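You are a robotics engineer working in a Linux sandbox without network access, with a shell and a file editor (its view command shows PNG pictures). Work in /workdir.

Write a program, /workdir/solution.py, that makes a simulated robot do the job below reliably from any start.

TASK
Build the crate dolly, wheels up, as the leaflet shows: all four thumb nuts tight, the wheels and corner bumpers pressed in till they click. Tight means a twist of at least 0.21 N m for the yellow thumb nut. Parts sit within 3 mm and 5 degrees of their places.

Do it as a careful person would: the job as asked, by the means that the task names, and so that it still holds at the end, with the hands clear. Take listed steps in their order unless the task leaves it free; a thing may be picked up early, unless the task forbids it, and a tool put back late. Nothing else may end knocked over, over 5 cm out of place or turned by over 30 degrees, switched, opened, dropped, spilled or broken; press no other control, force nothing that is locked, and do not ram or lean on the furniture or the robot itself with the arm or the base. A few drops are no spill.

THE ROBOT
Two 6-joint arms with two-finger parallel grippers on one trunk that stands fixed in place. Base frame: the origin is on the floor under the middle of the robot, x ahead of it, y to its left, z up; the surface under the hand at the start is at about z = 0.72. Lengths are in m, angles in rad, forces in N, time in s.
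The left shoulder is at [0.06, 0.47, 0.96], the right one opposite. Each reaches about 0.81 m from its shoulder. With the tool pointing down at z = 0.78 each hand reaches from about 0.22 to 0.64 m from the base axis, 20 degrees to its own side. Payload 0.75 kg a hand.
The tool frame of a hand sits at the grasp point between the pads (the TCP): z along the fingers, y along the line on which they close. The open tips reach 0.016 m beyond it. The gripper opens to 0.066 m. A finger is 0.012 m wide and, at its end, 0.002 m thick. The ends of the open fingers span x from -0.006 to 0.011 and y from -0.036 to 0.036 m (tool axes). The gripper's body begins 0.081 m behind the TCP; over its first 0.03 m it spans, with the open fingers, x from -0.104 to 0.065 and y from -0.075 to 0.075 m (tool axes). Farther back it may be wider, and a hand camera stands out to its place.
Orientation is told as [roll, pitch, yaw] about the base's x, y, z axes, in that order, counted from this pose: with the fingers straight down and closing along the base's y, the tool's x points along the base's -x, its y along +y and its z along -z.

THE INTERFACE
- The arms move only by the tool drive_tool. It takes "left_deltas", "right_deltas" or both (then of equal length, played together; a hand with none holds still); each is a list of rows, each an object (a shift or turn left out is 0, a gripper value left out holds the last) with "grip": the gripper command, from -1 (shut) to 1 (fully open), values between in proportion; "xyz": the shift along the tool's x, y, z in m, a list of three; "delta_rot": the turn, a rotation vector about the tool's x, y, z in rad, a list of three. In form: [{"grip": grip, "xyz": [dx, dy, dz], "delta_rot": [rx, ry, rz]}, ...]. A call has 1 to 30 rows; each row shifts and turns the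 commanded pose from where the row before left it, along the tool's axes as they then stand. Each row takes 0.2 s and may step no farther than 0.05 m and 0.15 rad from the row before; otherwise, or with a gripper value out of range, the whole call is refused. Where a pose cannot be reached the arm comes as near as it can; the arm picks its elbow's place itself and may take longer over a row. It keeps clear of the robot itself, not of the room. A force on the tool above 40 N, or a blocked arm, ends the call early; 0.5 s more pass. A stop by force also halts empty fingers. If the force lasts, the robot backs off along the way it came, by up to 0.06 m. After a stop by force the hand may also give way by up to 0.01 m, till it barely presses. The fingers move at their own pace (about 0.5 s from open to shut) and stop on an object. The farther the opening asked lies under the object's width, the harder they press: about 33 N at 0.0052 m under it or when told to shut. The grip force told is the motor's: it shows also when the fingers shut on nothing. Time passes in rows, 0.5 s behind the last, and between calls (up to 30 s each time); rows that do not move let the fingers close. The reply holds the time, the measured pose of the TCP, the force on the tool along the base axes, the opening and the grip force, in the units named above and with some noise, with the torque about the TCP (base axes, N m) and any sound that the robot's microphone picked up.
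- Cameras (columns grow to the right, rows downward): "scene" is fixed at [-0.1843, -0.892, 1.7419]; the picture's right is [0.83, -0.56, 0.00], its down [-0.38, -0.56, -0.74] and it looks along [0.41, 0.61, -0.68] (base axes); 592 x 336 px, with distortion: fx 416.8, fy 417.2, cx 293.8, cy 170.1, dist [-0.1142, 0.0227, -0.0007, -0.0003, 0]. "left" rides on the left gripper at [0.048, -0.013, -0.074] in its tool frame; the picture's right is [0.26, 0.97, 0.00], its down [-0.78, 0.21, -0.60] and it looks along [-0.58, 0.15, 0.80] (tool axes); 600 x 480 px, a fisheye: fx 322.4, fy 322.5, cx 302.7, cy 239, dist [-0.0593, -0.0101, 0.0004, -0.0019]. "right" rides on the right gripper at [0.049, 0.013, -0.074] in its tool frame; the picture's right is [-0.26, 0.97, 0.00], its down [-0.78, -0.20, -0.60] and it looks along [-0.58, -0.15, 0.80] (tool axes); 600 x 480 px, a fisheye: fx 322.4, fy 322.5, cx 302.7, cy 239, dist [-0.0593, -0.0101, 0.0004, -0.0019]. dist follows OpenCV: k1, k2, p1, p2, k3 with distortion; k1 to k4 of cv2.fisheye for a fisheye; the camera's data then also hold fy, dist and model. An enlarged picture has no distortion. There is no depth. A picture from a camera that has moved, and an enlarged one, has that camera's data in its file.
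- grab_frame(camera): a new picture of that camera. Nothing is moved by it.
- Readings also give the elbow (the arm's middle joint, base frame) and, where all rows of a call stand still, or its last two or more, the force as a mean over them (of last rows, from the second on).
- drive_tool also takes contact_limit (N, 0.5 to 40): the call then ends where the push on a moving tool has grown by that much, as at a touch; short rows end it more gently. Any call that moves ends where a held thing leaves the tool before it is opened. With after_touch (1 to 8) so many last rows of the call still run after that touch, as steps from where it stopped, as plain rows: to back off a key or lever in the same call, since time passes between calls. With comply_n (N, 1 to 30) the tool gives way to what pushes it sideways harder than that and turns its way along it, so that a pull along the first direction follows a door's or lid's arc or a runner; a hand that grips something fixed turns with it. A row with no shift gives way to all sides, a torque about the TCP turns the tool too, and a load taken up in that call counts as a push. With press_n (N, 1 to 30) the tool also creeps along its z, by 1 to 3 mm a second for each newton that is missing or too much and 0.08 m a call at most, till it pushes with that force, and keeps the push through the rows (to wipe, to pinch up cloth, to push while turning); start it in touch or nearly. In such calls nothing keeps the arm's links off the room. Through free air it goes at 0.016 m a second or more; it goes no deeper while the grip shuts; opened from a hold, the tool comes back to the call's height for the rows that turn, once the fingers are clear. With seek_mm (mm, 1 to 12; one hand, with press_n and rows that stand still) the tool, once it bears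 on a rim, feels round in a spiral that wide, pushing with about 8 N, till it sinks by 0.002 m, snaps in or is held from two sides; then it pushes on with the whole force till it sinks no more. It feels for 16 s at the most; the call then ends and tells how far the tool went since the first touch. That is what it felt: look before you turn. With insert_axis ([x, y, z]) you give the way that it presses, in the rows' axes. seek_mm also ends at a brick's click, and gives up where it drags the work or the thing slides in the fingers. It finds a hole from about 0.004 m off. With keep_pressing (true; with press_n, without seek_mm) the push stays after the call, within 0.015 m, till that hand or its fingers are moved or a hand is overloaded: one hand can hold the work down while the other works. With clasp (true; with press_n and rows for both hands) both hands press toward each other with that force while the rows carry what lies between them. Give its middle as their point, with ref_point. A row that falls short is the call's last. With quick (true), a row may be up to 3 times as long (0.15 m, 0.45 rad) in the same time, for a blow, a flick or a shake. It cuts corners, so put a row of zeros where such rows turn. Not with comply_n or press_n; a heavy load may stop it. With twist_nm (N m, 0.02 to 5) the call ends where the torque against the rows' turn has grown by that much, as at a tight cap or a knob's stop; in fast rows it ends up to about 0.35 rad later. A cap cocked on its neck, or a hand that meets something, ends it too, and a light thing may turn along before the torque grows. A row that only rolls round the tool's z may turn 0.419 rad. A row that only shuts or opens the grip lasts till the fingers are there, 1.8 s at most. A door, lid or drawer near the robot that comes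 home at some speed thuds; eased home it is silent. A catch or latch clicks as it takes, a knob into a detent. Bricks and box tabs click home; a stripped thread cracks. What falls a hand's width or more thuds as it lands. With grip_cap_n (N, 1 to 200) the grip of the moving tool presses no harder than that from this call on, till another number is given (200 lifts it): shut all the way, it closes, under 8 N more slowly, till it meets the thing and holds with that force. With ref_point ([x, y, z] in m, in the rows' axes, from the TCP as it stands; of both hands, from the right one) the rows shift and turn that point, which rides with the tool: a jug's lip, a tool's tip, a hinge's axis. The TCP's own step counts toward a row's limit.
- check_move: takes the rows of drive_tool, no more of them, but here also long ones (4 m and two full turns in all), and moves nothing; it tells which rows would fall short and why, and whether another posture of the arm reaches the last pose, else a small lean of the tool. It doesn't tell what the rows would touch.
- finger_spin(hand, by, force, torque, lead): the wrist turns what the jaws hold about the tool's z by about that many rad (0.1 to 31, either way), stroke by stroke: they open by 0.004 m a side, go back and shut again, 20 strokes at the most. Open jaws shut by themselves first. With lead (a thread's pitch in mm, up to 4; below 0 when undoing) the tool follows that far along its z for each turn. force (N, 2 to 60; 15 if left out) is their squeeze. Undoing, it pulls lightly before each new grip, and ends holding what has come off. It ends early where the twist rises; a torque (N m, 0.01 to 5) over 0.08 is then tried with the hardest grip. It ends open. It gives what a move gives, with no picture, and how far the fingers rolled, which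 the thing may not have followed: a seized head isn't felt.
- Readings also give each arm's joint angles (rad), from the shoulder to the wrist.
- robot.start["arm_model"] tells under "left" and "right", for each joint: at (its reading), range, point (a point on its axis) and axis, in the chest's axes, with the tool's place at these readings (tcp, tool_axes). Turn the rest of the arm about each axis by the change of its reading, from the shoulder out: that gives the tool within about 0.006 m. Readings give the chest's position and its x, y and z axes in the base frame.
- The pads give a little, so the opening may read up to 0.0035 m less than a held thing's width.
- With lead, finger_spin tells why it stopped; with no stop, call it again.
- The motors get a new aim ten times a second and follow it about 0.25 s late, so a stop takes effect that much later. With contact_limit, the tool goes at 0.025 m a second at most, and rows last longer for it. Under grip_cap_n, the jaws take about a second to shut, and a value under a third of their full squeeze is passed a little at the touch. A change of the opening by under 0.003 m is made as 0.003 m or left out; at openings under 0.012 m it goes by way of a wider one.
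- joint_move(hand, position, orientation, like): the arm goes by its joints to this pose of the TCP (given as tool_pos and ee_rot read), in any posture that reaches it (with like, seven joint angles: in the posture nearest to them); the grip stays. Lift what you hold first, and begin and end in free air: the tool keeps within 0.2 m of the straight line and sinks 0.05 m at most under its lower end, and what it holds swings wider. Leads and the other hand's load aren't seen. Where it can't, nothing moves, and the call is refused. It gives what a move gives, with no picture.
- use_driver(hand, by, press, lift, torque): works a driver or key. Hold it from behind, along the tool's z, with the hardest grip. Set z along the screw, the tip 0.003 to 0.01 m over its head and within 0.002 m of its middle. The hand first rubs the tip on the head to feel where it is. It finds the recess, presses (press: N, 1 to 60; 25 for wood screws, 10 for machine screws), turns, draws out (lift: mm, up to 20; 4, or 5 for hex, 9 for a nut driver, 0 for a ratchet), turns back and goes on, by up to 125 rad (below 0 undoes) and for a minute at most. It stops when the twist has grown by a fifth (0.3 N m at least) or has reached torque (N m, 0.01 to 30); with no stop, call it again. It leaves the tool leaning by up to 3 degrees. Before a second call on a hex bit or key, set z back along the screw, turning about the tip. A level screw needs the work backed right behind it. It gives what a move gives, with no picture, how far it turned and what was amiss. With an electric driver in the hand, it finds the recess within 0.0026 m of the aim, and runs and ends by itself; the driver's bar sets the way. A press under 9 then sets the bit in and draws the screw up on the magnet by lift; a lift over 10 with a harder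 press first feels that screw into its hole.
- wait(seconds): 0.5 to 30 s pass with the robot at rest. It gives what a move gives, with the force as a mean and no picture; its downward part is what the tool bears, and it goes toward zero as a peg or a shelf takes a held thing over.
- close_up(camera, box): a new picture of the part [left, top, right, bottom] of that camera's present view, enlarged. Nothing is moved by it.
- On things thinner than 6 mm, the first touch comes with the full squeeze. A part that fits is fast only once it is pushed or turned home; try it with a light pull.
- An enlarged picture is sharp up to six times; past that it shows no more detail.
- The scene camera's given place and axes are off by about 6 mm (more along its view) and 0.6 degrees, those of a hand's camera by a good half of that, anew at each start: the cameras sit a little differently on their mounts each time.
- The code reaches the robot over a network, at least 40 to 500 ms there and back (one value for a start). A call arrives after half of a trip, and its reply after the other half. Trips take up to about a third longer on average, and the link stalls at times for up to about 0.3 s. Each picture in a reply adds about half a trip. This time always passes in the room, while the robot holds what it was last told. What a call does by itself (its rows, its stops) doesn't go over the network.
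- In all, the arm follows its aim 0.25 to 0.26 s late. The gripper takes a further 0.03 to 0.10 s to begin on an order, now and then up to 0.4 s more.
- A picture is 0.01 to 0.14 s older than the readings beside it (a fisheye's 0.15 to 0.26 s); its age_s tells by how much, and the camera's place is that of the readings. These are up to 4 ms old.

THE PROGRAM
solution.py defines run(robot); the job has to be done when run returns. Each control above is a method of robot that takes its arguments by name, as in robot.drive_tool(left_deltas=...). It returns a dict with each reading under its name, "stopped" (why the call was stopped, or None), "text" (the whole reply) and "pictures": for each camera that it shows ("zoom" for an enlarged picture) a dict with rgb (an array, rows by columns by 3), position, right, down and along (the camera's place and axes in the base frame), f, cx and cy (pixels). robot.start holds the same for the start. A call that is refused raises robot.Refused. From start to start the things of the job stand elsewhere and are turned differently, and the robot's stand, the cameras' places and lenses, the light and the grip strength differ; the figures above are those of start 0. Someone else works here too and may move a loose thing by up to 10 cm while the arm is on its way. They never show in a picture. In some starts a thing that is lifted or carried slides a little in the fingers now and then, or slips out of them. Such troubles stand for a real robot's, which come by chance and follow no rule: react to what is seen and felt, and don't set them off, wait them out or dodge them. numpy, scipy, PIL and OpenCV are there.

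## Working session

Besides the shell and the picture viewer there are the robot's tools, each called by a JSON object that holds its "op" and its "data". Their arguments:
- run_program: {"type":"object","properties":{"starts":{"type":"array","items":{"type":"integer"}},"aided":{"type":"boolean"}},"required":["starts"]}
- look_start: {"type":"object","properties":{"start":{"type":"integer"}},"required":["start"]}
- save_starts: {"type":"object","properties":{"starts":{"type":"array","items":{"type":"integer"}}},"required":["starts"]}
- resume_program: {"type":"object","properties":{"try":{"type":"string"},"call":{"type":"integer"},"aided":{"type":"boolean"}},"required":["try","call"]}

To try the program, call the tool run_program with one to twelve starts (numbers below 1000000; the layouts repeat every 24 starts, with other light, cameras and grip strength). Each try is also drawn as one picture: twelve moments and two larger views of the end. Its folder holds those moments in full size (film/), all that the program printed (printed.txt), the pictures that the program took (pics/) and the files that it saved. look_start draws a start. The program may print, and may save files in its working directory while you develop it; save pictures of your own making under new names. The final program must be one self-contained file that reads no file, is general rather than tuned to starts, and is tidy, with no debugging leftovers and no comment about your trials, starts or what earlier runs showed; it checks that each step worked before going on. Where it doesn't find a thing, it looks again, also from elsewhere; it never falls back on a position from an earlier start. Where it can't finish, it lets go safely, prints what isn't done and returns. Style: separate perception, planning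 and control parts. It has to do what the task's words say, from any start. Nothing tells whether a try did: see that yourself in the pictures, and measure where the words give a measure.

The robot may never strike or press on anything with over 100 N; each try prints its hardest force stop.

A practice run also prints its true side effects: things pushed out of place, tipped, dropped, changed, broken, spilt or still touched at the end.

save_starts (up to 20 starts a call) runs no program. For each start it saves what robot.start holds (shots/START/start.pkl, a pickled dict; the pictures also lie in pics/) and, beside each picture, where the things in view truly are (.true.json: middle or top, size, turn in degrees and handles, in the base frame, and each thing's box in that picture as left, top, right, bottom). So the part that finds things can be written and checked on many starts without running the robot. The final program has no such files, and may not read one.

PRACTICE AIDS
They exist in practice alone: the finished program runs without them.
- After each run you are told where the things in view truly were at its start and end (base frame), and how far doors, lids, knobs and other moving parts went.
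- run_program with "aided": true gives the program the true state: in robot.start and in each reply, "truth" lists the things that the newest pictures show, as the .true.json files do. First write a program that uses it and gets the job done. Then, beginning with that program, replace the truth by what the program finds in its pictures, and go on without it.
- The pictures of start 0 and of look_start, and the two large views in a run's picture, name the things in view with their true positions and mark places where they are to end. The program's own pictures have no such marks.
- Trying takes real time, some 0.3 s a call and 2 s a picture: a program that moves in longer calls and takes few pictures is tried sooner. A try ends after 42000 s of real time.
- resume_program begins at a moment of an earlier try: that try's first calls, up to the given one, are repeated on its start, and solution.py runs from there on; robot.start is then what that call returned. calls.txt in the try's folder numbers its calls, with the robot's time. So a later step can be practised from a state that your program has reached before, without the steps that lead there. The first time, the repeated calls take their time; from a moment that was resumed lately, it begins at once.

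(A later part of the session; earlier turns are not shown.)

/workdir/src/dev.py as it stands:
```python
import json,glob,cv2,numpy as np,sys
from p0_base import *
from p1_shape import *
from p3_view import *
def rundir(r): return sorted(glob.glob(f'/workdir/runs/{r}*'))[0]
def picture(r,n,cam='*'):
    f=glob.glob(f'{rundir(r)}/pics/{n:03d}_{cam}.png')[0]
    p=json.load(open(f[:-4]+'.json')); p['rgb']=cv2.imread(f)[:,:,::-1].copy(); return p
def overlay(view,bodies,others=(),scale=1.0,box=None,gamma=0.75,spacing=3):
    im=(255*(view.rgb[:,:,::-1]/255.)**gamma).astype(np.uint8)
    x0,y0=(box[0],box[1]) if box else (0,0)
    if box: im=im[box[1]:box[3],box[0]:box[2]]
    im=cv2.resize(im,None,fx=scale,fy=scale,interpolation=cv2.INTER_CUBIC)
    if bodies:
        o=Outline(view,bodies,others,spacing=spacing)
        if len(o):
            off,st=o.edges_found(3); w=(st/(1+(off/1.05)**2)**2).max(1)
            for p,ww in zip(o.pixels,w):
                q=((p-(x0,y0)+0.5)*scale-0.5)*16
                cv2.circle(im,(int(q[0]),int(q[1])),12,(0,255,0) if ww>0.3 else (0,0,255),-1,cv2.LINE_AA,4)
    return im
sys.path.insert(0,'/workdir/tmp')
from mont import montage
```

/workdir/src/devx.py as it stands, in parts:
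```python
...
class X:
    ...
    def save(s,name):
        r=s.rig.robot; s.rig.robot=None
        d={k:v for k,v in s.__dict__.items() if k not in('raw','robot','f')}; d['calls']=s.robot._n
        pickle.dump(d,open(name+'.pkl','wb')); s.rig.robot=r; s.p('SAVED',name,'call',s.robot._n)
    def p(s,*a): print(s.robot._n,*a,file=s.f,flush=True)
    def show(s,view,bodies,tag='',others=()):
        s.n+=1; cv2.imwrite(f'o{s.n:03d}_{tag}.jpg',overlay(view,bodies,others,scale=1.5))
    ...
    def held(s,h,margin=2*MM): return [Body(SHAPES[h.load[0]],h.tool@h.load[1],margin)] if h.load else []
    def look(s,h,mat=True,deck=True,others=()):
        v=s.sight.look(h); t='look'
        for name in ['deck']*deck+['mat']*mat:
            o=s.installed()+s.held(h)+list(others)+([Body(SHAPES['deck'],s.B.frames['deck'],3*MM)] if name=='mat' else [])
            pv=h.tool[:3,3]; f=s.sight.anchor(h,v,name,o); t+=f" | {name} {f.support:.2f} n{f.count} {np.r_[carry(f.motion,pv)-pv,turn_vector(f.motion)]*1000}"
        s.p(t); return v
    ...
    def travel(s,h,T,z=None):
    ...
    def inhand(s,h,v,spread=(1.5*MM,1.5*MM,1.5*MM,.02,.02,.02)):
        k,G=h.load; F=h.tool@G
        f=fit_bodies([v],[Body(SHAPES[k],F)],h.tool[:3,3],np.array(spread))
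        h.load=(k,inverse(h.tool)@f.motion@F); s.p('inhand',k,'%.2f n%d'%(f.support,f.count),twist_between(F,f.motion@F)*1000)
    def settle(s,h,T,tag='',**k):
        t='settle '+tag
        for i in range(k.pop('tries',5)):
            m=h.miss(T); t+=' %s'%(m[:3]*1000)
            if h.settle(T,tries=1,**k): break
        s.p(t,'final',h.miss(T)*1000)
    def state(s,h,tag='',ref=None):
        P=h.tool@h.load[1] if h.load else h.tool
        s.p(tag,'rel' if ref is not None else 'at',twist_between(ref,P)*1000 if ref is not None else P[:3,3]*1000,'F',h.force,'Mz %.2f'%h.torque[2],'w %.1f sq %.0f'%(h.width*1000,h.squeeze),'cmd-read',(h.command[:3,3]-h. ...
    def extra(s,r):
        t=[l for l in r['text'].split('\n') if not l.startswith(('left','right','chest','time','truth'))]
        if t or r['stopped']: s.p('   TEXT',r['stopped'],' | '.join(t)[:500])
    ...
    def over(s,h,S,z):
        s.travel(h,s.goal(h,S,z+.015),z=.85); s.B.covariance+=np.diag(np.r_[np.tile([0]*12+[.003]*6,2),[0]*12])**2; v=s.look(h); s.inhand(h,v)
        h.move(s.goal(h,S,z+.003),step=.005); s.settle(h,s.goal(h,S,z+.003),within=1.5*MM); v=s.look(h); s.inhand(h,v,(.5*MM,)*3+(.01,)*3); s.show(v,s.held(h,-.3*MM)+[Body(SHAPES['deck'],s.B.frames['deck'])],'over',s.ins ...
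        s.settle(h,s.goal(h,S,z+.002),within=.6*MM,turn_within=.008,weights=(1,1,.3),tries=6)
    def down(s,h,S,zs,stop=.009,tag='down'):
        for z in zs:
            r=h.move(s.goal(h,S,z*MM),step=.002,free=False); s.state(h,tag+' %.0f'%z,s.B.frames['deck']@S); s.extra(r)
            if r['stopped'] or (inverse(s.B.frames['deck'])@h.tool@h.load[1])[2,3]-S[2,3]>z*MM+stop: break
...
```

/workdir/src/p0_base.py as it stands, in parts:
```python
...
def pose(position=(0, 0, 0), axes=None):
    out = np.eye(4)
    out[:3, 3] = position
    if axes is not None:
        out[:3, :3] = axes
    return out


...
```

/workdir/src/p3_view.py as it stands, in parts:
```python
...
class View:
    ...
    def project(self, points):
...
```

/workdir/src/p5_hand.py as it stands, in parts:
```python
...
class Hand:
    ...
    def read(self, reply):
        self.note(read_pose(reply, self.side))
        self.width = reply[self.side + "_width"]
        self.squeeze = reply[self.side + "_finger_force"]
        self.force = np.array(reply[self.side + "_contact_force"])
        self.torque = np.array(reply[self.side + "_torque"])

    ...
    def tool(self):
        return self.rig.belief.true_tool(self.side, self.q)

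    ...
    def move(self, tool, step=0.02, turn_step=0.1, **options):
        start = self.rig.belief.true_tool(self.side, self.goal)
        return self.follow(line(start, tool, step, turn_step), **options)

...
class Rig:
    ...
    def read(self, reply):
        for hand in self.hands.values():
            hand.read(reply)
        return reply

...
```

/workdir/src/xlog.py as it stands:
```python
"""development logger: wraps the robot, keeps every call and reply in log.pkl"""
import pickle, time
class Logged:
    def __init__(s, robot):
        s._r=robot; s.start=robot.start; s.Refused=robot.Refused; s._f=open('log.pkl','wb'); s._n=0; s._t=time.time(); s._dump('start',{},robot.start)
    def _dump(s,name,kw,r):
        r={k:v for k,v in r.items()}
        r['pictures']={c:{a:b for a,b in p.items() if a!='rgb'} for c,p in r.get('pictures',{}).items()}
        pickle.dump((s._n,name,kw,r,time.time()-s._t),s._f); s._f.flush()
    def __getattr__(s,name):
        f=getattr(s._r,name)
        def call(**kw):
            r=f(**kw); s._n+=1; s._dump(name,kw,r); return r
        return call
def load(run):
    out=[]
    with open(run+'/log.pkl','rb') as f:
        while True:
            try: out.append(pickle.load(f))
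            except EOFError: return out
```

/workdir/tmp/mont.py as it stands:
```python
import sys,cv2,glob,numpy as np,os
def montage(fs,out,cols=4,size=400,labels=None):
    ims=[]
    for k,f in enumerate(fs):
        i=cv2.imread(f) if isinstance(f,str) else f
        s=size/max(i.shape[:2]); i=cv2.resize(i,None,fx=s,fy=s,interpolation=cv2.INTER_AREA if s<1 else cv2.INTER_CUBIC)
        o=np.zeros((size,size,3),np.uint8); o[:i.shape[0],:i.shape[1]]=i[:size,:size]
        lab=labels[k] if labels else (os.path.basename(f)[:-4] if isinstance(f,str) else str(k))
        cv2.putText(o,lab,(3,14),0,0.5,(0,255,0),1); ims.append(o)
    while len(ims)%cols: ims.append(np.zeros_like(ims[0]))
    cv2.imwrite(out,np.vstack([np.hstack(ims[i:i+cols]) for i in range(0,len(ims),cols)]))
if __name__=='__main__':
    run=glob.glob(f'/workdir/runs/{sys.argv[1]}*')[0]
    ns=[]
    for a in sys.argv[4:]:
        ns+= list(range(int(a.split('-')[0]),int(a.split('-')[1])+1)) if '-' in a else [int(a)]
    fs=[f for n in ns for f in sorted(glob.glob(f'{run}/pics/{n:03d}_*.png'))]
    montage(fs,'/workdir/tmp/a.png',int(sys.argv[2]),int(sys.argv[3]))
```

{"op": "run_program", "data": {"starts": [0,2,9,11]}}

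```text
start 0: the program ran to its end; ended at 201 s after 101 calls; force stops 0; side effects: dolly fork2 is still touched; dolly nut2 is still touched; picture: runs/012_start0/film.png
truly, at the start (base frame, m): dolly brace middle [0.307, 0.142, 0.74], turned -90.0 degrees; dolly brace middle [0.307, -0.202, 0.74], turned -90.0 degrees; wheel fork middle [0.415, 0.228, 0.747], turned -90.0 degrees; wheel fork middle [0.542, 0.228, 0.747], turned -90.0 degrees; wheel fork middle [0.415, -0.288, 0.747], turned -90.0 degrees; wheel fork middle [0.542, -0.288, 0.747], turned -90.0 degrees; yellow thumb nut middle [0.249, 0.135, 0.728], turned 79.0 degrees; dolly wheel middle [0.541, 0.473, 0.739], turned 72.0 degrees; corner bumper middle [0.436, 0.355, 0.736], turned -78.0 degrees; yellow thumb nut middle [0.456, 0.426, 0.728], turned 94.0 degrees; dolly wheel middle [0.61, 0.34, 0.745], turned -20.0 degrees; corner bumper middle [0.547, 0.363, 0.736], turned -90.0 degrees; yellow thumb nut middle [0.377, -0.355, 0.734], turned -90.0 degrees; dolly wheel middle [0.457, -0.358, 0.751], turned -90.0 degrees; corner bumper middle [0.395, -0.44, 0.736], turned 124.0 degrees; yellow thumb nut middle [0.295, -0.425, 0.734], turned 109.0 degrees
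truly, at the end (base frame, m): dolly brace middle [0.307, 0.142, 0.74], turned -90.0 degrees; dolly brace middle [0.411, -0.034, 0.746], turned -90.0 degrees; wheel fork middle [0.416, 0.228, 0.747], turned -90.0 degrees; wheel fork middle [0.543, 0.228, 0.747], turned -90.0 degrees; wheel fork middle [0.411, -0.14, 0.771], turned 0.0 degrees; wheel fork middle [0.543, -0.288, 0.747], turned -90.0 degrees; yellow thumb nut middle [0.249, 0.135, 0.728], turned 79.0 degrees; dolly wheel middle [0.541, 0.473, 0.739], turned 72.0 degrees; corner bumper middle [0.436, 0.355, 0.736], turned -78.0 degrees; yellow thumb nut middle [0.456, 0.426, 0.728], turned 94.0 degrees; dolly wheel middle [0.61, 0.34, 0.745], turned -20.0 degrees; corner bumper middle [0.547, 0.363, 0.736], turned -90.0 degrees; yellow thumb nut middle [0.412, -0.105, 0.768], turned 90.0 degrees; dolly wheel middle [0.457, -0.358, 0.751], turned -90.0 degrees; corner bumper middle [0.395, -0.44, 0.736], turned 124.0 degrees; yellow thumb nut middle [0.295, -0.425, 0.734], turned 109.0 degrees

start 2: the program ran to its end; ended at 158 s after 105 calls; force stops 0; side effects: none; picture: runs/012_start2/film.png
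truly, at the start (base frame, m): dolly brace middle [0.307, 0.142, 0.74], turned -90.0 degrees; dolly brace middle [0.307, -0.202, 0.74], turned -90.0 degrees; wheel fork middle [0.399, 0.307, 0.747], turned 176.0 degrees; wheel fork middle [0.542, 0.228, 0.747], turned -90.0 degrees; wheel fork middle [0.415, -0.288, 0.747], turned -90.0 degrees; wheel fork middle [0.542, -0.288, 0.747], turned -90.0 degrees; yellow thumb nut middle [0.471, 0.346, 0.734], turned 111.0 degrees; dolly wheel middle [0.487, 0.439, 0.739], turned -55.0 degrees; corner bumper middle [0.295, 0.389, 0.736], turned 38.0 degrees; yellow thumb nut middle [0.452, 0.28, 0.734], turned -9.0 degrees; dolly wheel middle [0.547, 0.298, 0.751], turned -90.0 degrees; corner bumper middle [0.547, 0.363, 0.736], turned -90.0 degrees; yellow thumb nut middle [0.377, -0.355, 0.734], turned -90.0 degrees; dolly wheel middle [0.457, -0.358, 0.751], turned -90.0 degrees; corner bumper middle [0.457, -0.485, 0.73], turned -59.0 degrees; yellow thumb nut middle [0.377, -0.42, 0.734], turned -90.0 degrees
truly, at the end (base frame, m): dolly brace middle [0.307, 0.142, 0.74], turned -90.0 degrees; dolly brace middle [0.416, -0.03, 0.746], turned -90.0 degrees; wheel fork middle [0.399, 0.307, 0.747], turned 176.0 degrees; wheel fork middle [0.543, 0.228, 0.747], turned -90.0 degrees; wheel fork middle [0.327, -0.255, 0.747], turned -92.0 degrees; wheel fork middle [0.543, -0.288, 0.747], turned -90.0 degrees; dolly wheel middle [0.487, 0.439, 0.739], turned -55.0 degrees; corner bumper middle [0.295, 0.389, 0.736], turned 38.0 degrees; corner bumper middle [0.547, 0.363, 0.736], turned -90.0 degrees; yellow thumb nut middle [0.444, -0.069, 0.757], turned 165.0 degrees; dolly wheel middle [0.457, -0.358, 0.751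], turned -90.0 degrees; corner bumper middle [0.457, -0.485, 0.73], turned -59.0 degrees; yellow thumb nut middle [0.377, -0.42, 0.734], turned -90.0 degrees; dolly wheel middle [0.547, -0.358, 0.751], turned -90.0 degrees; corner bumper middle [0.271, -0.475, 0.73], turned -135.0 degrees; dolly kit board middle [0.442, -0.03, 0.728], turned -90.0 degrees

start 9: the program ran to its end; ended at 237 s after 103 calls; force stops 0; side effects: none; picture: runs/012_start9/film.png
truly, at the start (base frame, m): dolly brace middle [0.307, 0.142, 0.74], turned -90.0 degrees; dolly brace middle [0.307, -0.202, 0.74], turned -90.0 degrees; wheel fork middle [0.416, 0.228, 0.747], turned -90.0 degrees; wheel fork middle [0.543, 0.228, 0.747], turned -90.0 degrees; wheel fork middle [0.439, -0.271, 0.747], turned 84.0 degrees; wheel fork middle [0.557, -0.275, 0.747], turned 77.0 degrees; yellow thumb nut middle [0.368, 0.352, 0.734], turned -64.0 degrees; dolly wheel middle [0.403, 0.434, 0.739], turned 92.0 degrees; corner bumper middle [0.251, 0.202, 0.73], turned 154.0 degrees; yellow thumb nut middle [0.273, 0.431, 0.728], turned -73.0 degrees; dolly wheel middle [0.504, 0.29, 0.745], turned 20.0 degrees; corner bumper middle [0.524, 0.368, 0.736], turned 135.0 degrees; yellow thumb nut middle [0.373, -0.336, 0.734], turned 96.0 degrees; dolly wheel middle [0.457, -0.358, 0.751], turned -90.0 degrees; corner bumper middle [0.323, -0.482, 0.73], turned 171.0 degrees; yellow thumb nut middle [0.584, -0.412, 0.734], turned -97.0 degrees
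truly, at the end (base frame, m): dolly brace middle [0.307, 0.142, 0.74], turned -90.0 degrees; dolly brace middle [0.403, -0.043, 0.746], turned -91.0 degrees; wheel fork middle [0.416, 0.228, 0.747], turned -90.0 degrees; wheel fork middle [0.543, 0.228, 0.747], turned -90.0 degrees; wheel fork middle [0.402, -0.15, 0.771], turned -2.0 degrees; wheel fork middle [0.557, -0.274, 0.747], turned 77.0 degrees; yellow thumb nut middle [0.368, 0.352, 0.734], turned -64.0 degrees; dolly wheel middle [0.403, 0.434, 0.739], turned 92.0 degrees; corner bumper middle [0.251, 0.202, 0.73], turned 154.0 degrees; yellow thumb nut middle [0.273, 0.431, 0.728], turned -73.0 degrees; dolly wheel middle [0.504, 0.29, 0.745], turned 21.0 degrees; corner bumper middle [0.524, 0.368, 0.736], turned 135.0 degrees; yellow thumb nut middle [0.403, -0.114, 0.768], turned -102.0 degrees; dolly wheel middle [0.457, -0.358, 0.751], turned -90.0 degrees; corner bumper middle [0.323, -0.482, 0.73], turned 171.0 degrees; yellow thumb nut middle [0.584, -0.412, 0.734], turned -97.0 degrees

start 11: the program ran to its end; ended at 142 s after 101 calls; force stops 0; side effects: dolly deck is still touched; picture: runs/012_start11/film.png
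truly, at the start (base frame, m): dolly brace middle [0.307, 0.142, 0.74], turned -90.0 degrees; dolly brace middle [0.307, -0.202, 0.74], turned -90.0 degrees; wheel fork middle [0.415, 0.228, 0.747], turned -90.0 degrees; wheel fork middle [0.542, 0.228, 0.747], turned -90.0 degrees; wheel fork middle [0.41, -0.306, 0.747], turned 92.0 degrees; wheel fork middle [0.542, -0.288, 0.747], turned -90.0 degrees; yellow thumb nut middle [0.292, 0.359, 0.734], turned -82.0 degrees; dolly wheel middle [0.405, 0.299, 0.745], turned -161.0 degrees; corner bumper middle [0.46, 0.404, 0.734], turned 79.0 degrees; yellow thumb nut middle [0.319, 0.437, 0.728], turned -122.0 degrees; dolly wheel middle [0.547, 0.298, 0.751], turned -90.0 degrees; corner bumper middle [0.568, 0.362, 0.736], turned -150.0 degrees; yellow thumb nut middle [0.377, -0.355, 0.734], turned -90.0 degrees; dolly wheel middle [0.457, -0.358, 0.751], turned -90.0 degrees; corner bumper middle [0.414, -0.436, 0.736], turned -15.0 degrees; yellow thumb nut middle [0.603, -0.428, 0.734], turned -15.0 degrees
truly, at the end (base frame, m): dolly brace middle [0.307, 0.142, 0.74], turned -90.0 degrees; dolly brace middle [0.417, -0.028, 0.746], turned -90.0 degrees; wheel fork middle [0.416, 0.228, 0.747], turned -90.0 degrees; wheel fork middle [0.543, 0.228, 0.747], turned -90.0 degrees; wheel fork middle [0.416, -0.135, 0.771], turned 0.0 degrees; wheel fork middle [0.543, -0.288, 0.747], turned -90.0 degrees; yellow thumb nut middle [0.292, 0.359, 0.734], turned -82.0 degrees; dolly wheel middle [0.405, 0.299, 0.745], turned -161.0 degrees; corner bumper middle [0.46, 0.405, 0.734], turned 79.0 degrees; yellow thumb nut middle [0.319, 0.437, 0.728], turned -122.0 degrees; dolly wheel middle [0.547, 0.298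, 0.751], turned -90.0 degrees; corner bumper middle [0.568, 0.362, 0.736], turned -150.0 degrees; yellow thumb nut middle [0.326, -0.425, 0.734], turned -91.0 degrees; dolly wheel middle [0.457, -0.358, 0.751], turned -90.0 degrees; corner bumper middle [0.414, -0.436, 0.736], turned -15.0 degrees; yellow thumb nut middle [0.603, -0.428, 0.734], turned -15.0 degrees
```

```bash
cd /workdir && for s in 0 9; do echo "== $s"; awk '/SAVED brace/{p=1} p' runs/012_start$s/x.txt | grep -v -e travel -e settle -e 'look' | cut -c1-330; done; for s in 2 11; do echo "== $s"; grep -e locate -e gripped runs/012_start$s/x.txt | cut -c1-150; done; python3 - <<'EOF'
import sys,glob; sys.path.insert(0,'tmp')
from mont import montage
f=sorted(glob.glob('runs/012_start0/o*.jpg'))
montage(f[4:16],'tmp/a.png',4,480)
EOF
```

```text
== 0
39 SAVED brace call 39
41 locate fork 0.66 n249 [ 0.5  1.  -0.2  0.9  3.6  5. ] at [ 387.  -287.   725.8]
45 locate fork 0.60 n318 [-0.2 -0.2  0.3 -1.5  1.4  2. ] at [ 386.8 -287.2  726.1]
47 gripped at [ 394.9 -286.9  762.5] F [-0.7  0.3  5.4] Mz -0.10 w 32.2 sq 33 cmd-read [-2.8 -1.9 -4.7]
48 lifted at [ 386.6 -287.3  786.5] F [ 0.5 -0.7 -9. ] Mz 0.00 w 32.2 sq 33 cmd-read [4.1 3.6 8.6]
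49 inhand fork 0.51 n348 [-0.2  0.2  0.8 -3.2  1.1 -6.6]
51 inhand fork 0.57 n346 [ 0.1  0.1 -0.2  2.6 -4.1  4. ]
53 inhand fork 0.55 n349 [-0.  -0.   0.   0.6  0.1  1. ]
60 down 14 rel [-0.2 -0.3 13.5  3.2 -2.  -3.7] F [1.3 0.8 1.8] Mz 0.00 w 32.2 sq 33 cmd-read [-3.1 -0.4 -4. ]
61 down 9 rel [ 0.  -0.6  8.9  3.1 -2.  -3.7] F [1.9 1.4 3.5] Mz 0.02 w 32.2 sq 33 cmd-read [-3.4 -0.  -4.3]
62 down 4 rel [-0.2 -0.5  3.9  1.  -1.1 -1.7] F [1.5 0.3 2.4] Mz 0.00 w 32.2 sq 33 cmd-read [-3.2 -0.2 -4.3]
63 down -3 rel [ 0.5  0.   0.5  3.8 -4.1 -5.7] F [ 1.9  2.7 12. ] Mz 0.00 w 32.2 sq 33 cmd-read [-3.9 -0.7 -8. ]
67 locate fork 0.51 n269 [ -0.5   0.7   0.3   3.1  -1.7 -13.2] at [ 414.8 -163.7  750.3]
67 SAVED fork call 67
69 locate nut 0.52 n79 [ 0.6  0.8 -0.2 -0.1 -0.4 -0. ] at [ 377.6 -354.2  725.8]
73 locate nut 0.49 n98 [ 0.4 -0.3 -0.5 -0.7  0.9  0. ] at [ 378.1 -354.5  725.3]
79 gripped at [ 381.3 -350.8  744.1] F [-1.1  0.4  5.2] Mz -0.02 w 28.1 sq 33 cmd-read [-1.1 -2.1 -4.4]
80 lifted at [ 378.6 -354.5  784.9] F [-0.6  0.5 -7.1] Mz 0.03 w 28.1 sq 33 cmd-read [5.2 0.5 6.2]
81 inhand nut 0.60 n74 [  1.7   1.4  -3.4  18.4 -10.4   1.2]
83 inhand nut 0.61 n76 [ 0.2  0.1 -0.2  2.4 -9.7  0.3]
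88 inhand nut 0.62 n78 [ 0.1  0.  -0.1  0.7 -2.9  0.1]
88 SAVED nut call 88
89 down 14 rel [-0.9 -0.8 13.1 -1.6  1.5  1.1] F [-8.1 -9.3  1.7] Mz 0.03 w 28.1 sq 33 cmd-read [0.5 3.6 0.6]
90 down 12 rel [ 0.6  0.7 12.5  1.9 -1.9  1. ] F [-0.7 -1.3  3. ] Mz 0.04 w 28.1 sq 33 cmd-read [-1.5  1.6 -2. ]
91 down 10 rel [ 0.4  1.  11.2  5.4 -5.3  0.9] F [-2.5 -3.5  5.1] Mz -0.01 w 28.1 sq 32 cmd-read [-2.2  0.4 -3.8]
92 down 8 rel [ 0.7  1.1 11.1  6.8 -6.7  0.9] F [2.6 2.7 9.8] Mz 0.00 w 28.1 sq 33 cmd-read [-3.3 -0.7 -6.7]
93 down 6 rel [ 0.7  1.2 11.1  6.8 -6.7  0.9] F [-7.1 -6.3 10.2] Mz 0.02 w 28.1 sq 33 cmd-read [-3.8 -1.3 -9.2]
94 down 4 rel [ 0.8  1.3 11.1  6.8 -6.7  0.9] F [-6.9 -6.1 11.3] Mz -0.01 w 28.1 sq 33 cmd-read [ -3.9  -1.4 -11.2]
95 inhand nut 0.66 n76 [  0.   -0.1   0.3   0.8 -10.6   0. ]
95 on rel [  0.7   1.5  11.2   9.  -17.2   0.6] F [-6.9 -6.1 11.3] Mz -0.01 w 28.1 sq 33 cmd-read [ -3.9  -1.8 -11. ]
96    TEXT the grip shut on nothing fingers rolled: 2.618 | strokes: 2 | stopped: the grip shut on nothing
96 spun t=177 rel [   -7.8     3.4    -6.4   -70.3   -11.8 -1330.4] F [-3.6 -1.8  6. ] Mz 0.08 w 27.3 sq 14 cmd-read [ 2. -1.  7.]
97 locate nut 0.16 n72 [ 0.2 -0.6  7.8 -0.5 -0.7  0. ] at [ 408.5 -100.4  754.7]
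98    TEXT the grip shut on nothing fingers rolled: 0.105 | strokes: 1 | stopped: the grip shut on nothing
98 spun t=199 rel [   -5.2     6.5    -6.3   -75.2   -36.9 -1906. ] F [-2.5 -3.8 -1.3] Mz -0.04 w 33.2 sq 16 cmd-read [ 1.3 -3.1  6.8]
99 locate nut 0.13 n111 [ 0.1  0.4 -0.2 -0.9  0.8  0. ] at [409.9 -96.4 746.7]
100    TEXT the jaws are shut, and hold nothing fingers rolled: 0.0 | strokes: 0 | stopped: the jaws are shut, and hold nothing
100 spun t=201 rel [   -1.3     7.1    -6.4   -75.5   -38.4 -1903.2] F [5.9 6.3 1.9] Mz -0.07 w 33.0 sq 17 cmd-read [ 1.2 -3.2  6.8]
101 locate nut 0.15 n107 [ 0.2  0.2 -0.3 -1.6 -0.2  0. ] at [410.1 -96.7 746.5]
101 SAVED spun call 101
== 9
37 SAVED brace call 37
39 locate fork 0.74 n252 [3.3 0.8 0.6 2.7 2.2 8.9] at [ 470.6 -273.2  726.6]
45 locate fork 0.69 n328 [ 0.2  0.   0.3  0.  -2.   0. ] at [ 470.8 -273.1  726.8]
52 gripped at [ 461.4 -274.   760.2] F [0.7 0.6 3.4] Mz -0.08 w 32.2 sq 33 cmd-read [-3.4 -1.  -3.1]
53 lifted at [ 468.6 -274.6  786.5] F [ 0.4  0.3 -7.6] Mz 0.04 w 32.2 sq 33 cmd-read [ 5.6  3.2 11.1]
54 inhand fork 0.64 n371 [ 0.9 -1.8  0.1  1.3 -2.2 -8.3]
56 inhand fork 0.59 n371 [ 0.   0.1 -0.1 -1.1  0.2 -0.1]
58 inhand fork 0.59 n378 [-0.  -0.   0.1  0.3  0.9  1. ]
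60 down 14 rel [ 0.  -0.9 13.7 -2.9  1.1 -1.9] F [0.6 0.5 2.5] Mz 0.06 w 32.2 sq 33 cmd-read [-3.  -0.3 -3.4]
61 down 9 rel [ 0.3 -0.6  8.8 -0.9  0.  -1.8] F [2.4 1.4 3.5] Mz 0.05 w 32.2 sq 33 cmd-read [-3.3 -0.5 -3.5]
62 down 4 rel [ 0.4 -0.7  2.9 -3.   1.  -1.8] F [0.4 0.4 2.9] Mz 0.03 w 32.2 sq 33 cmd-read [-3.5 -0.5 -2.6]
63 down -3 rel [ 0.9 -0.2  0.6  0.9 -1.  -1.8] F [-1.4 -1.3 11.7] Mz 0.02 w 32.2 sq 33 cmd-read [-4.  -0.9 -7.3]
67 locate fork 0.56 n286 [ 0.5  0.5  1.1 -2.2  4.8  3.5] at [ 418.7 -165.   751.1]
67 SAVED fork call 67
69 locate nut 0.56 n83 [ 4.6 -0.3 -0.   2.   1.3  0. ] at [ 377.6 -336.3  726. ]
75 locate nut 0.49 n98 [-0.3  0.1 -0.1 -0.6  0.5 -0. ] at [ 377.3 -336.2  725.9]
77 gripped at [ 381.7 -332.4  744.1] F [-6.1 -1.8  2.9] Mz -0.04 w 28.5 sq 34 cmd-read [-0.8 -1.1 -2.8]
78 lifted at [ 379.6 -335.6  785.6] F [-0.1 -0.4 -6.7] Mz -0.05 w 28.5 sq 34 cmd-read [2.8 0.9 6.3]
79 inhand nut 0.66 n79 [  2.1   0.9  -2.1  12.2 -13.5   0.2]
81 inhand nut 0.59 n77 [ 0.3  0.3 -0.5  4.6 -4.7 -0.5]
85 inhand nut 0.59 n72 [-0.   0.1 -0.   5.4 -1.2 -0.4]
90 SAVED nut call 90
91 down 14 rel [ 0.3  0.9 15.7  5.5 -2.8 -1.8] F [-0.1  0.   4.2] Mz 0.03 w 28.5 sq 33 cmd-read [-4.  -0.5 -3.4]
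92 down 12 rel [-0.5 -0.3 12.1  3.4 -0.7  3.2] F [3.4 2.1 2.6] Mz 0.01 w 28.5 sq 32 cmd-read [-4.2 -0.5 -2.9]
93 down 10 rel [-0.7 -0.5 11.4  2.   0.7  4.2] F [2.5 2.4 5. ] Mz 0.01 w 28.5 sq 34 cmd-read [-4.5 -0.9 -4.8]
94 down 8 rel [-0.6 -0.3 11.4  3.4 -0.7  3.2] F [1.9 2.2 9.8] Mz 0.04 w 28.5 sq 33 cmd-read [-4.6 -1.1 -6.7]
95 down 6 rel [-0.4 -0.  11.4  4.1 -1.4  4.2] F [-0.2 -0.3 10.7] Mz 0.03 w 28.5 sq 33 cmd-read [-4.8 -1.4 -8.7]
96 down 4 rel [ 0.3  0.4 11.5  6.9 -4.2  3.1] F [-1.8 -3.2 14.5] Mz 0.01 w 28.5 sq 33 cmd-read [ -5.4  -1.8 -10.8]
97 inhand nut 0.60 n78 [  0.   -0.1   0.5   2.1 -14.8  -0.3]
97 on rel [ -0.2   0.7  11.7   9.6 -19.    3.2] F [-1.8 -3.2 14.5] Mz 0.01 w 28.5 sq 33 cmd-read [ -4.9  -2.3 -10.7]
98    TEXT the grip shut on nothing fingers rolled: 2.95 | strokes: 3 | stopped: the grip shut on nothing
98 spun t=208 rel [   -4.5     3.6    -3.8   -57.9   -22.2 -1312.2] F [1.6 3.6 5.3] Mz 0.07 w 28.8 sq 16 cmd-read [-2.5 -1.2  5.6]
99 locate nut 0.17 n77 [ 0.1  0.   1.5  1.5  2.6 -0. ] at [ 415.1 -100.9  750. ]
100    TEXT the jaws are shut, and hold nothing fingers rolled: 0.0 | strokes: 0 | stopped: the jaws are shut, and hold nothing
100 spun t=211 rel [   -6.2     2.4    -4.4   -61.7   -19.7 -1306.4] F [-2.5 -0.5  5.4] Mz 0.14 w 27.7 sq 17 cmd-read [-0.1 -1.9  5.5]
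101 locate nut 0.20 n76 [ 0.  -0.7  6.5 -1.4 -2.3  0. ] at [ 412.6 -101.   755. ]
102    TEXT the grip shut on nothing fingers rolled: 0.541 | strokes: 2 | stopped: the grip shut on nothing
102 spun t=236 rel [   -5.7    13.9     1.8  -129.9   -81.  -2863.1] F [-2.7 -2.5  1.6] Mz -0.05 w 0.0 sq 26 cmd-read [  2.4 -10.7  -0.5]
103 locate nut 0.19 n35 [ 0.8  0.2 -1.6 -0.1  0.  -0. ] at [417.8 -90.7 752.4]
103 SAVED spun call 103
== 2
10 locate brace 0.82 n259 [ 3.4  4.2 -0.   5.   4.1  5.2] at [ 310.4 -197.8  736. ]
13 locate brace 0.79 n282 [-0.1  0.4  0.  -3.3 -0.3  0.6] at [ 310.4 -197.3  736. ]
18 gripped at [ 310.4 -217.   753. ] F [-3.6 -3.3  1.9] Mz 0.03 w 39.5 sq 28 cmd-read [-1.2 -0.5 -3.7]
38 locate brace 0.87 n239 [-0.1 -0.9  0.   6.2 -1.  -0.7] at [418.8 -25.6 741.9]
40 locate fork 0.03 n257 [ -4.8   2.2  -0.1   2.9  -0.4 -18.8] at [ 381.7 -285.8  725.9]
48 locate fork 0.02 n325 [-0.3  0.6 -0.1  0.1 -1.1  0.2] at [ 381.4 -285.2  725.8]
50 gripped at [ 388.3 -285.4  761.5] F [2.1 0.1 3.4] Mz 0.06 w 0.0 sq 21 cmd-read [-2.2 -1.5 -5.1]
67 locate fork 0.22 n137 [-3.  -0.1 -5.8 -0.1  0.1 -2.3] at [ 416.7 -159.5  743.9]
69 locate nut 0.52 n85 [ 4.8  4.9  0.1 -1.1  1.3 -0. ] at [ 381.8 -350.1  726.1]
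76 locate nut 0.51 n98 [-0.2  0.2 -0.7 -0.6  1.3 -0. ] at [ 381.6 -349.8  725.4]
79 gripped at [ 386.2 -345.7  744. ] F [-4.7 -1.5  0. ] Mz -0.01 w 28.3 sq 27 cmd-read [ 1.4 -1.  -0.6]
101 locate nut 0.01 n28 [ 0.1 -0.2  0.2  0.   0.   0. ] at [424.9 -92.2 765. ]
103 locate nut 0.01 n30 [-0.2  0.   0.5  0.  -0.1  0. ] at [424.8 -91.8 765. ]
105 locate nut 0.01 n28 [-0.  -0.   0.2  0.  -0.  -0. ] at [425.1 -91.8 764.5]
== 11
10 locate brace 0.88 n262 [ 6.2  3.9  2.7 -3.2 -0.1  7.6] at [ 313.2 -198.1  738.7]
13 locate brace 0.89 n271 [ 0.4  0.4 -0.4 -0.9  0.9  0.6] at [ 313.7 -197.7  738.3]
19 gripped at [ 312.7 -219.   754.2] F [2.5 1.9 6.2] Mz -0.07 w 39.4 sq 33 cmd-read [-4.8 -0.7 -3.4]
41 locate brace 0.91 n258 [ 1.  -0.6  1.9  1.4  2.   2.8] at [418. -29. 744.]
43 locate fork 0.75 n251 [ 4.5 -0.4  3.   2.6 17.5 18.6] at [ 443.  -305.4  729. ]
47 locate fork 0.71 n306 [ 0.7 -1.6 -1.1 -1.7 -1.3  4.6] at [ 443.6 -307.   727.9]
52 gripped at [ 436.9 -306.9  763.6] F [-1.   0.1 -0.1] Mz 0.04 w 32.3 sq 32 cmd-read [3.3 0.4 2.8]
71 locate fork 0.58 n255 [ 0.6  0.2  3.2 -2.9 10.8 -5.7] at [ 419.5 -166.9  753.3]
73 locate nut 0.01 n81 [-0.4 -0.1 -0.   0.   0.   0. ] at [ 376.6 -355.1  726. ]
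76 locate nut 0.01 n99 [ 0.   0.3  0.  -0.  -0.   0. ] at [ 376.6 -354.8  726. ]
78 gripped at [ 379.9 -350.5  744.7] F [-4.1 -0.8  4.2] Mz 0.10 w 0.0 sq 24 cmd-read [ 0.1 -1.2 -2.5]
97 locate nut 0.16 n52 [-1.3 -0.5 -3.8  0.3 -0.4 -0. ] at [ 415.4 -109.1  761.8]
99 locate nut 0.11 n47 [-0.6 -0.5 -2.4  0.2 -0.3  0. ] at [ 416.4 -109.   763. ]
101 locate nut 0.18 n52 [-1.4 -0.3 -3.5  0.2 -0.5 -0. ] at [ 415.8 -108.7  761.8]
```

View /workdir/tmp/a.png

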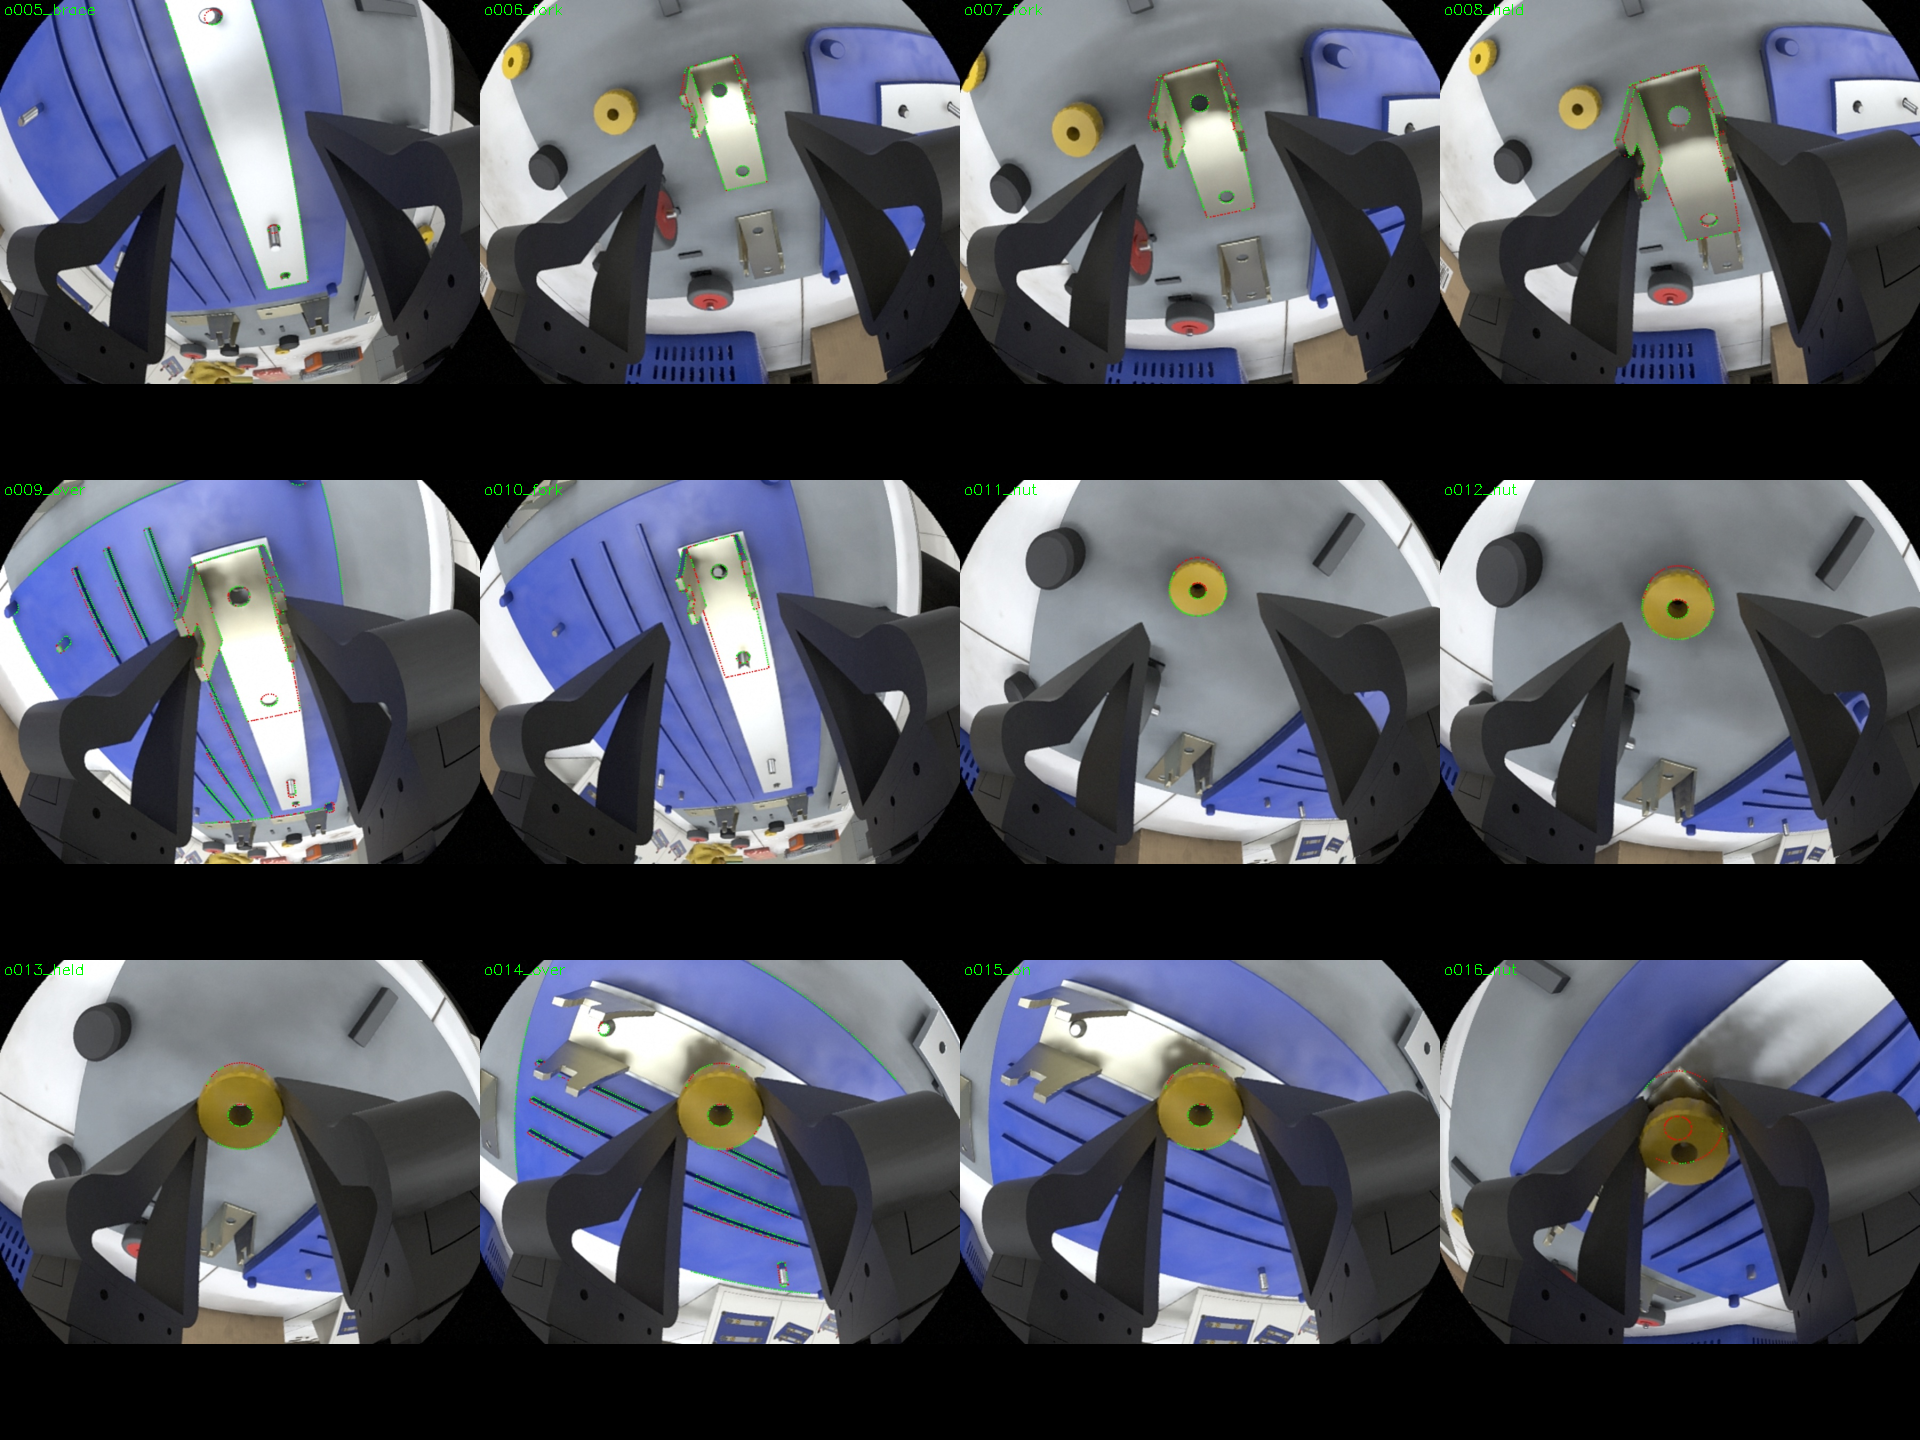

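```bash
cd /workdir && cat > solution.py <<'EOF'
import sys; sys.path.insert(0,'/workdir/src')
from devx import *
def run(robot):
    x=X(robot,'/workdir/runs/012_start0/nut.pkl'); h=x.R; o=x.L
    S=pose((-ROW,-STUD,.011))
    x.travel(h,tool((.38,-.08,.92),90),z=.9)
    x.travel(o,tool((.37,.1,.9),-90,55)); x.settle(o,tool((.37,.0,.885),-90,55))
    v=x.sight.look(o); p=v.project((h.tool@h.load[1])[:3,3]); x.robot.close_up(camera='left',box=[int(p[0]-80),int(p[1]-80),int(p[0]+80),int(p[1]+80)])
    o.move(tool((.37,-.02,.87),-90,75)); v=x.sight.look(o); p=v.project((h.tool@h.load[1])[:3,3]); x.robot.close_up(camera='left',box=[int(p[0]-80),int(p[1]-80),int(p[0]+80),int(p[1]+80)])
    o.move(tool((.37,.1,.9),-90,55)); x.travel(o,tool((.3,.45,.95),0))
    x.over(h,S,.017); x.save('nut')
    x.down(h,S,(14,12,10),stop=.006)
    r=x.rig.read(x.robot.drive_tool(right_deltas=[{}]*3,press_n=8,seek_mm=3)); x.extra(r); x.state(h,'seek t=%.0f'%r['time'],x.B.frames['deck']@S)
    v=x.look(h); x.inhand(h,v); x.show(v,x.held(h,-.3*MM),'on')
    x.save('seek')
EOF
```

```text
(no output)
```

{"op": "resume_program", "data": {"try": "012_start0", "call": 88}}

```text
start 0: the program ran to its end; ended at 168 s after 24 calls; force stops 0; side effects: dolly nut2 is still touched; picture: runs/013_start0/film.png
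truly, at the start (base frame, m): dolly brace middle [0.307, 0.142, 0.74], turned -90.0 degrees; dolly brace middle [0.307, -0.202, 0.74], turned -90.0 degrees; wheel fork middle [0.415, 0.228, 0.747], turned -90.0 degrees; wheel fork middle [0.542, 0.228, 0.747], turned -90.0 degrees; wheel fork middle [0.415, -0.288, 0.747], turned -90.0 degrees; wheel fork middle [0.542, -0.288, 0.747], turned -90.0 degrees; yellow thumb nut middle [0.249, 0.135, 0.728], turned 79.0 degrees; dolly wheel middle [0.541, 0.473, 0.739], turned 72.0 degrees; corner bumper middle [0.436, 0.355, 0.736], turned -78.0 degrees; yellow thumb nut middle [0.456, 0.426, 0.728], turned 94.0 degrees; dolly wheel middle [0.61, 0.34, 0.745], turned -20.0 degrees; corner bumper middle [0.547, 0.363, 0.736], turned -90.0 degrees; yellow thumb nut middle [0.377, -0.355, 0.734], turned -90.0 degrees; dolly wheel middle [0.457, -0.358, 0.751], turned -90.0 degrees; corner bumper middle [0.395, -0.44, 0.736], turned 124.0 degrees; yellow thumb nut middle [0.295, -0.425, 0.734], turned 109.0 degrees
truly, at the end (base frame, m): dolly brace middle [0.307, 0.142, 0.74], turned -90.0 degrees; dolly brace middle [0.415, -0.031, 0.746], turned -90.0 degrees; wheel fork middle [0.416, 0.228, 0.747], turned -90.0 degrees; wheel fork middle [0.543, 0.228, 0.747], turned -90.0 degrees; wheel fork middle [0.415, -0.137, 0.771], turned 0.0 degrees; wheel fork middle [0.543, -0.288, 0.747], turned -90.0 degrees; yellow thumb nut middle [0.249, 0.135, 0.728], turned 79.0 degrees; dolly wheel middle [0.541, 0.473, 0.739], turned 72.0 degrees; corner bumper middle [0.436, 0.355, 0.736], turned -78.0 degrees; yellow thumb nut middle [0.456, 0.426, 0.728], turned 94.0 degrees; dolly wheel middle [0.61, 0.34, 0.745],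 turned -20.0 degrees; corner bumper middle [0.547, 0.363, 0.736], turned -90.0 degrees; yellow thumb nut middle [0.415, -0.103, 0.768], turned -90.0 degrees; dolly wheel middle [0.457, -0.358, 0.751], turned -90.0 degrees; corner bumper middle [0.395, -0.44, 0.736], turned 124.0 degrees; yellow thumb nut middle [0.295, -0.425, 0.734], turned 109.0 degrees
```

```bash
cd /workdir && cat runs/013_start0/x.txt | grep -v -e travel | cut -c1-400; ls runs/013_start0/pics/*.png; python3 - <<'EOF'
import sys,glob; sys.path.insert(0,'tmp')
from mont import montage
f=sorted(glob.glob('runs/013_start0/pics/*zoom.png'))+sorted(glob.glob('runs/013_start0/pics/*left.png'))[-1:]
montage(f,'tmp/a.png',3,520)
EOF
```

```text
95 settle  [  0.2 -99.4 -23.7] [-6.7 -2.6 -4.9] [-4.5 -2.9 -1.3] [-4.3 -2.5 -1.3] [-4.4 -1.9 -1.3] final [-2.3 -0.9 -0.7  5.1 -1.1 -9.2]
104 look | deck 0.69 n577 [-0.4 -0.2  0.3 -1.1  3.4 -0.5] | mat 0.95 n15 [-0.  -0.  -0.   0.3  0.4 -0.2]
104 inhand nut 0.63 n73 [ 0.2  0.2 -0.4  4.  -1.7  1.1]
105 settle  [ 0.2  1.  -1. ] final [ 0.2  1.  -1.   1.6 -1.1  0.8]
106 look | deck 0.68 n576 [ 0.   0.2  0.   0.2  0.4 -0.5] | mat 0.95 n12 [-0.  -0.  -0.   0.2  0.2 -0.1]
106 inhand nut 0.64 n75 [0.  0.  0.1 0.9 0.5 0.2]
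107 settle  [ 0.3  0.4 -1.9] [-0.3 -0.   0.8] final [-0.3 -0.   0.8 -0.5 -2.7  4.2]
107 SAVED nut call 107
108 down 14 rel [ 0.6 -1.3 13.8 -3.  -0.8 -0.1] F [-1.5 -0.6  2.2] Mz -0.06 w 28.1 sq 33 cmd-read [-3.1  0.2 -4. ]
109 down 12 rel [ 0.6 -1.3 12.  -3.1 -0.8 -0.2] F [0.9 0.7 3.3] Mz -0.02 w 28.1 sq 33 cmd-read [-3.1  0.2 -4.2]
110 down 10 rel [ 0.6 -1.  10.6 -1.6 -2.2  1.7] F [4.3 5.7 6.9] Mz -0.06 w 28.1 sq 33 cmd-read [-3.2 -0.  -4.8]
111    TEXT stopped in row 3 (right hand): it sank and bears again, or is held from two sides; the commanded pose is now the measured one the right tool went since the first touch: [0.0011, 0.0017, -0.0078] | stopped in row 3 (right hand): it sank and bears again, or is held from two sides; the commanded pose is now the measured one
111 seek t=168 rel [ 1.9  0.7  2.7 -3.1 -3.4 -0.3] F [4.5 4.3 4. ] Mz 0.00 w 28.1 sq 33 cmd-read [-4.5 -1.8  3.1]
112 look | deck 0.66 n578 [-0.6  0.1 -0.  -0.3  0.9 -1.1] | mat 0.96 n6 [-0. -0. -0.  0.  0. -0.]
112 inhand nut 0.61 n75 [ -0.   -0.3   0.8   5.8 -28.8  -0.1]
112 SAVED seek call 112
runs/013_start0/pics/108_right.png
runs/013_start0/pics/118_left.png
runs/013_start0/pics/119_zoom.png
runs/013_start0/pics/121_left.png
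runs/013_start0/pics/122_zoom.png
runs/013_start0/pics/128_right.png
runs/013_start0/pics/130_right.png
runs/013_start0/pics/137_right.png
```

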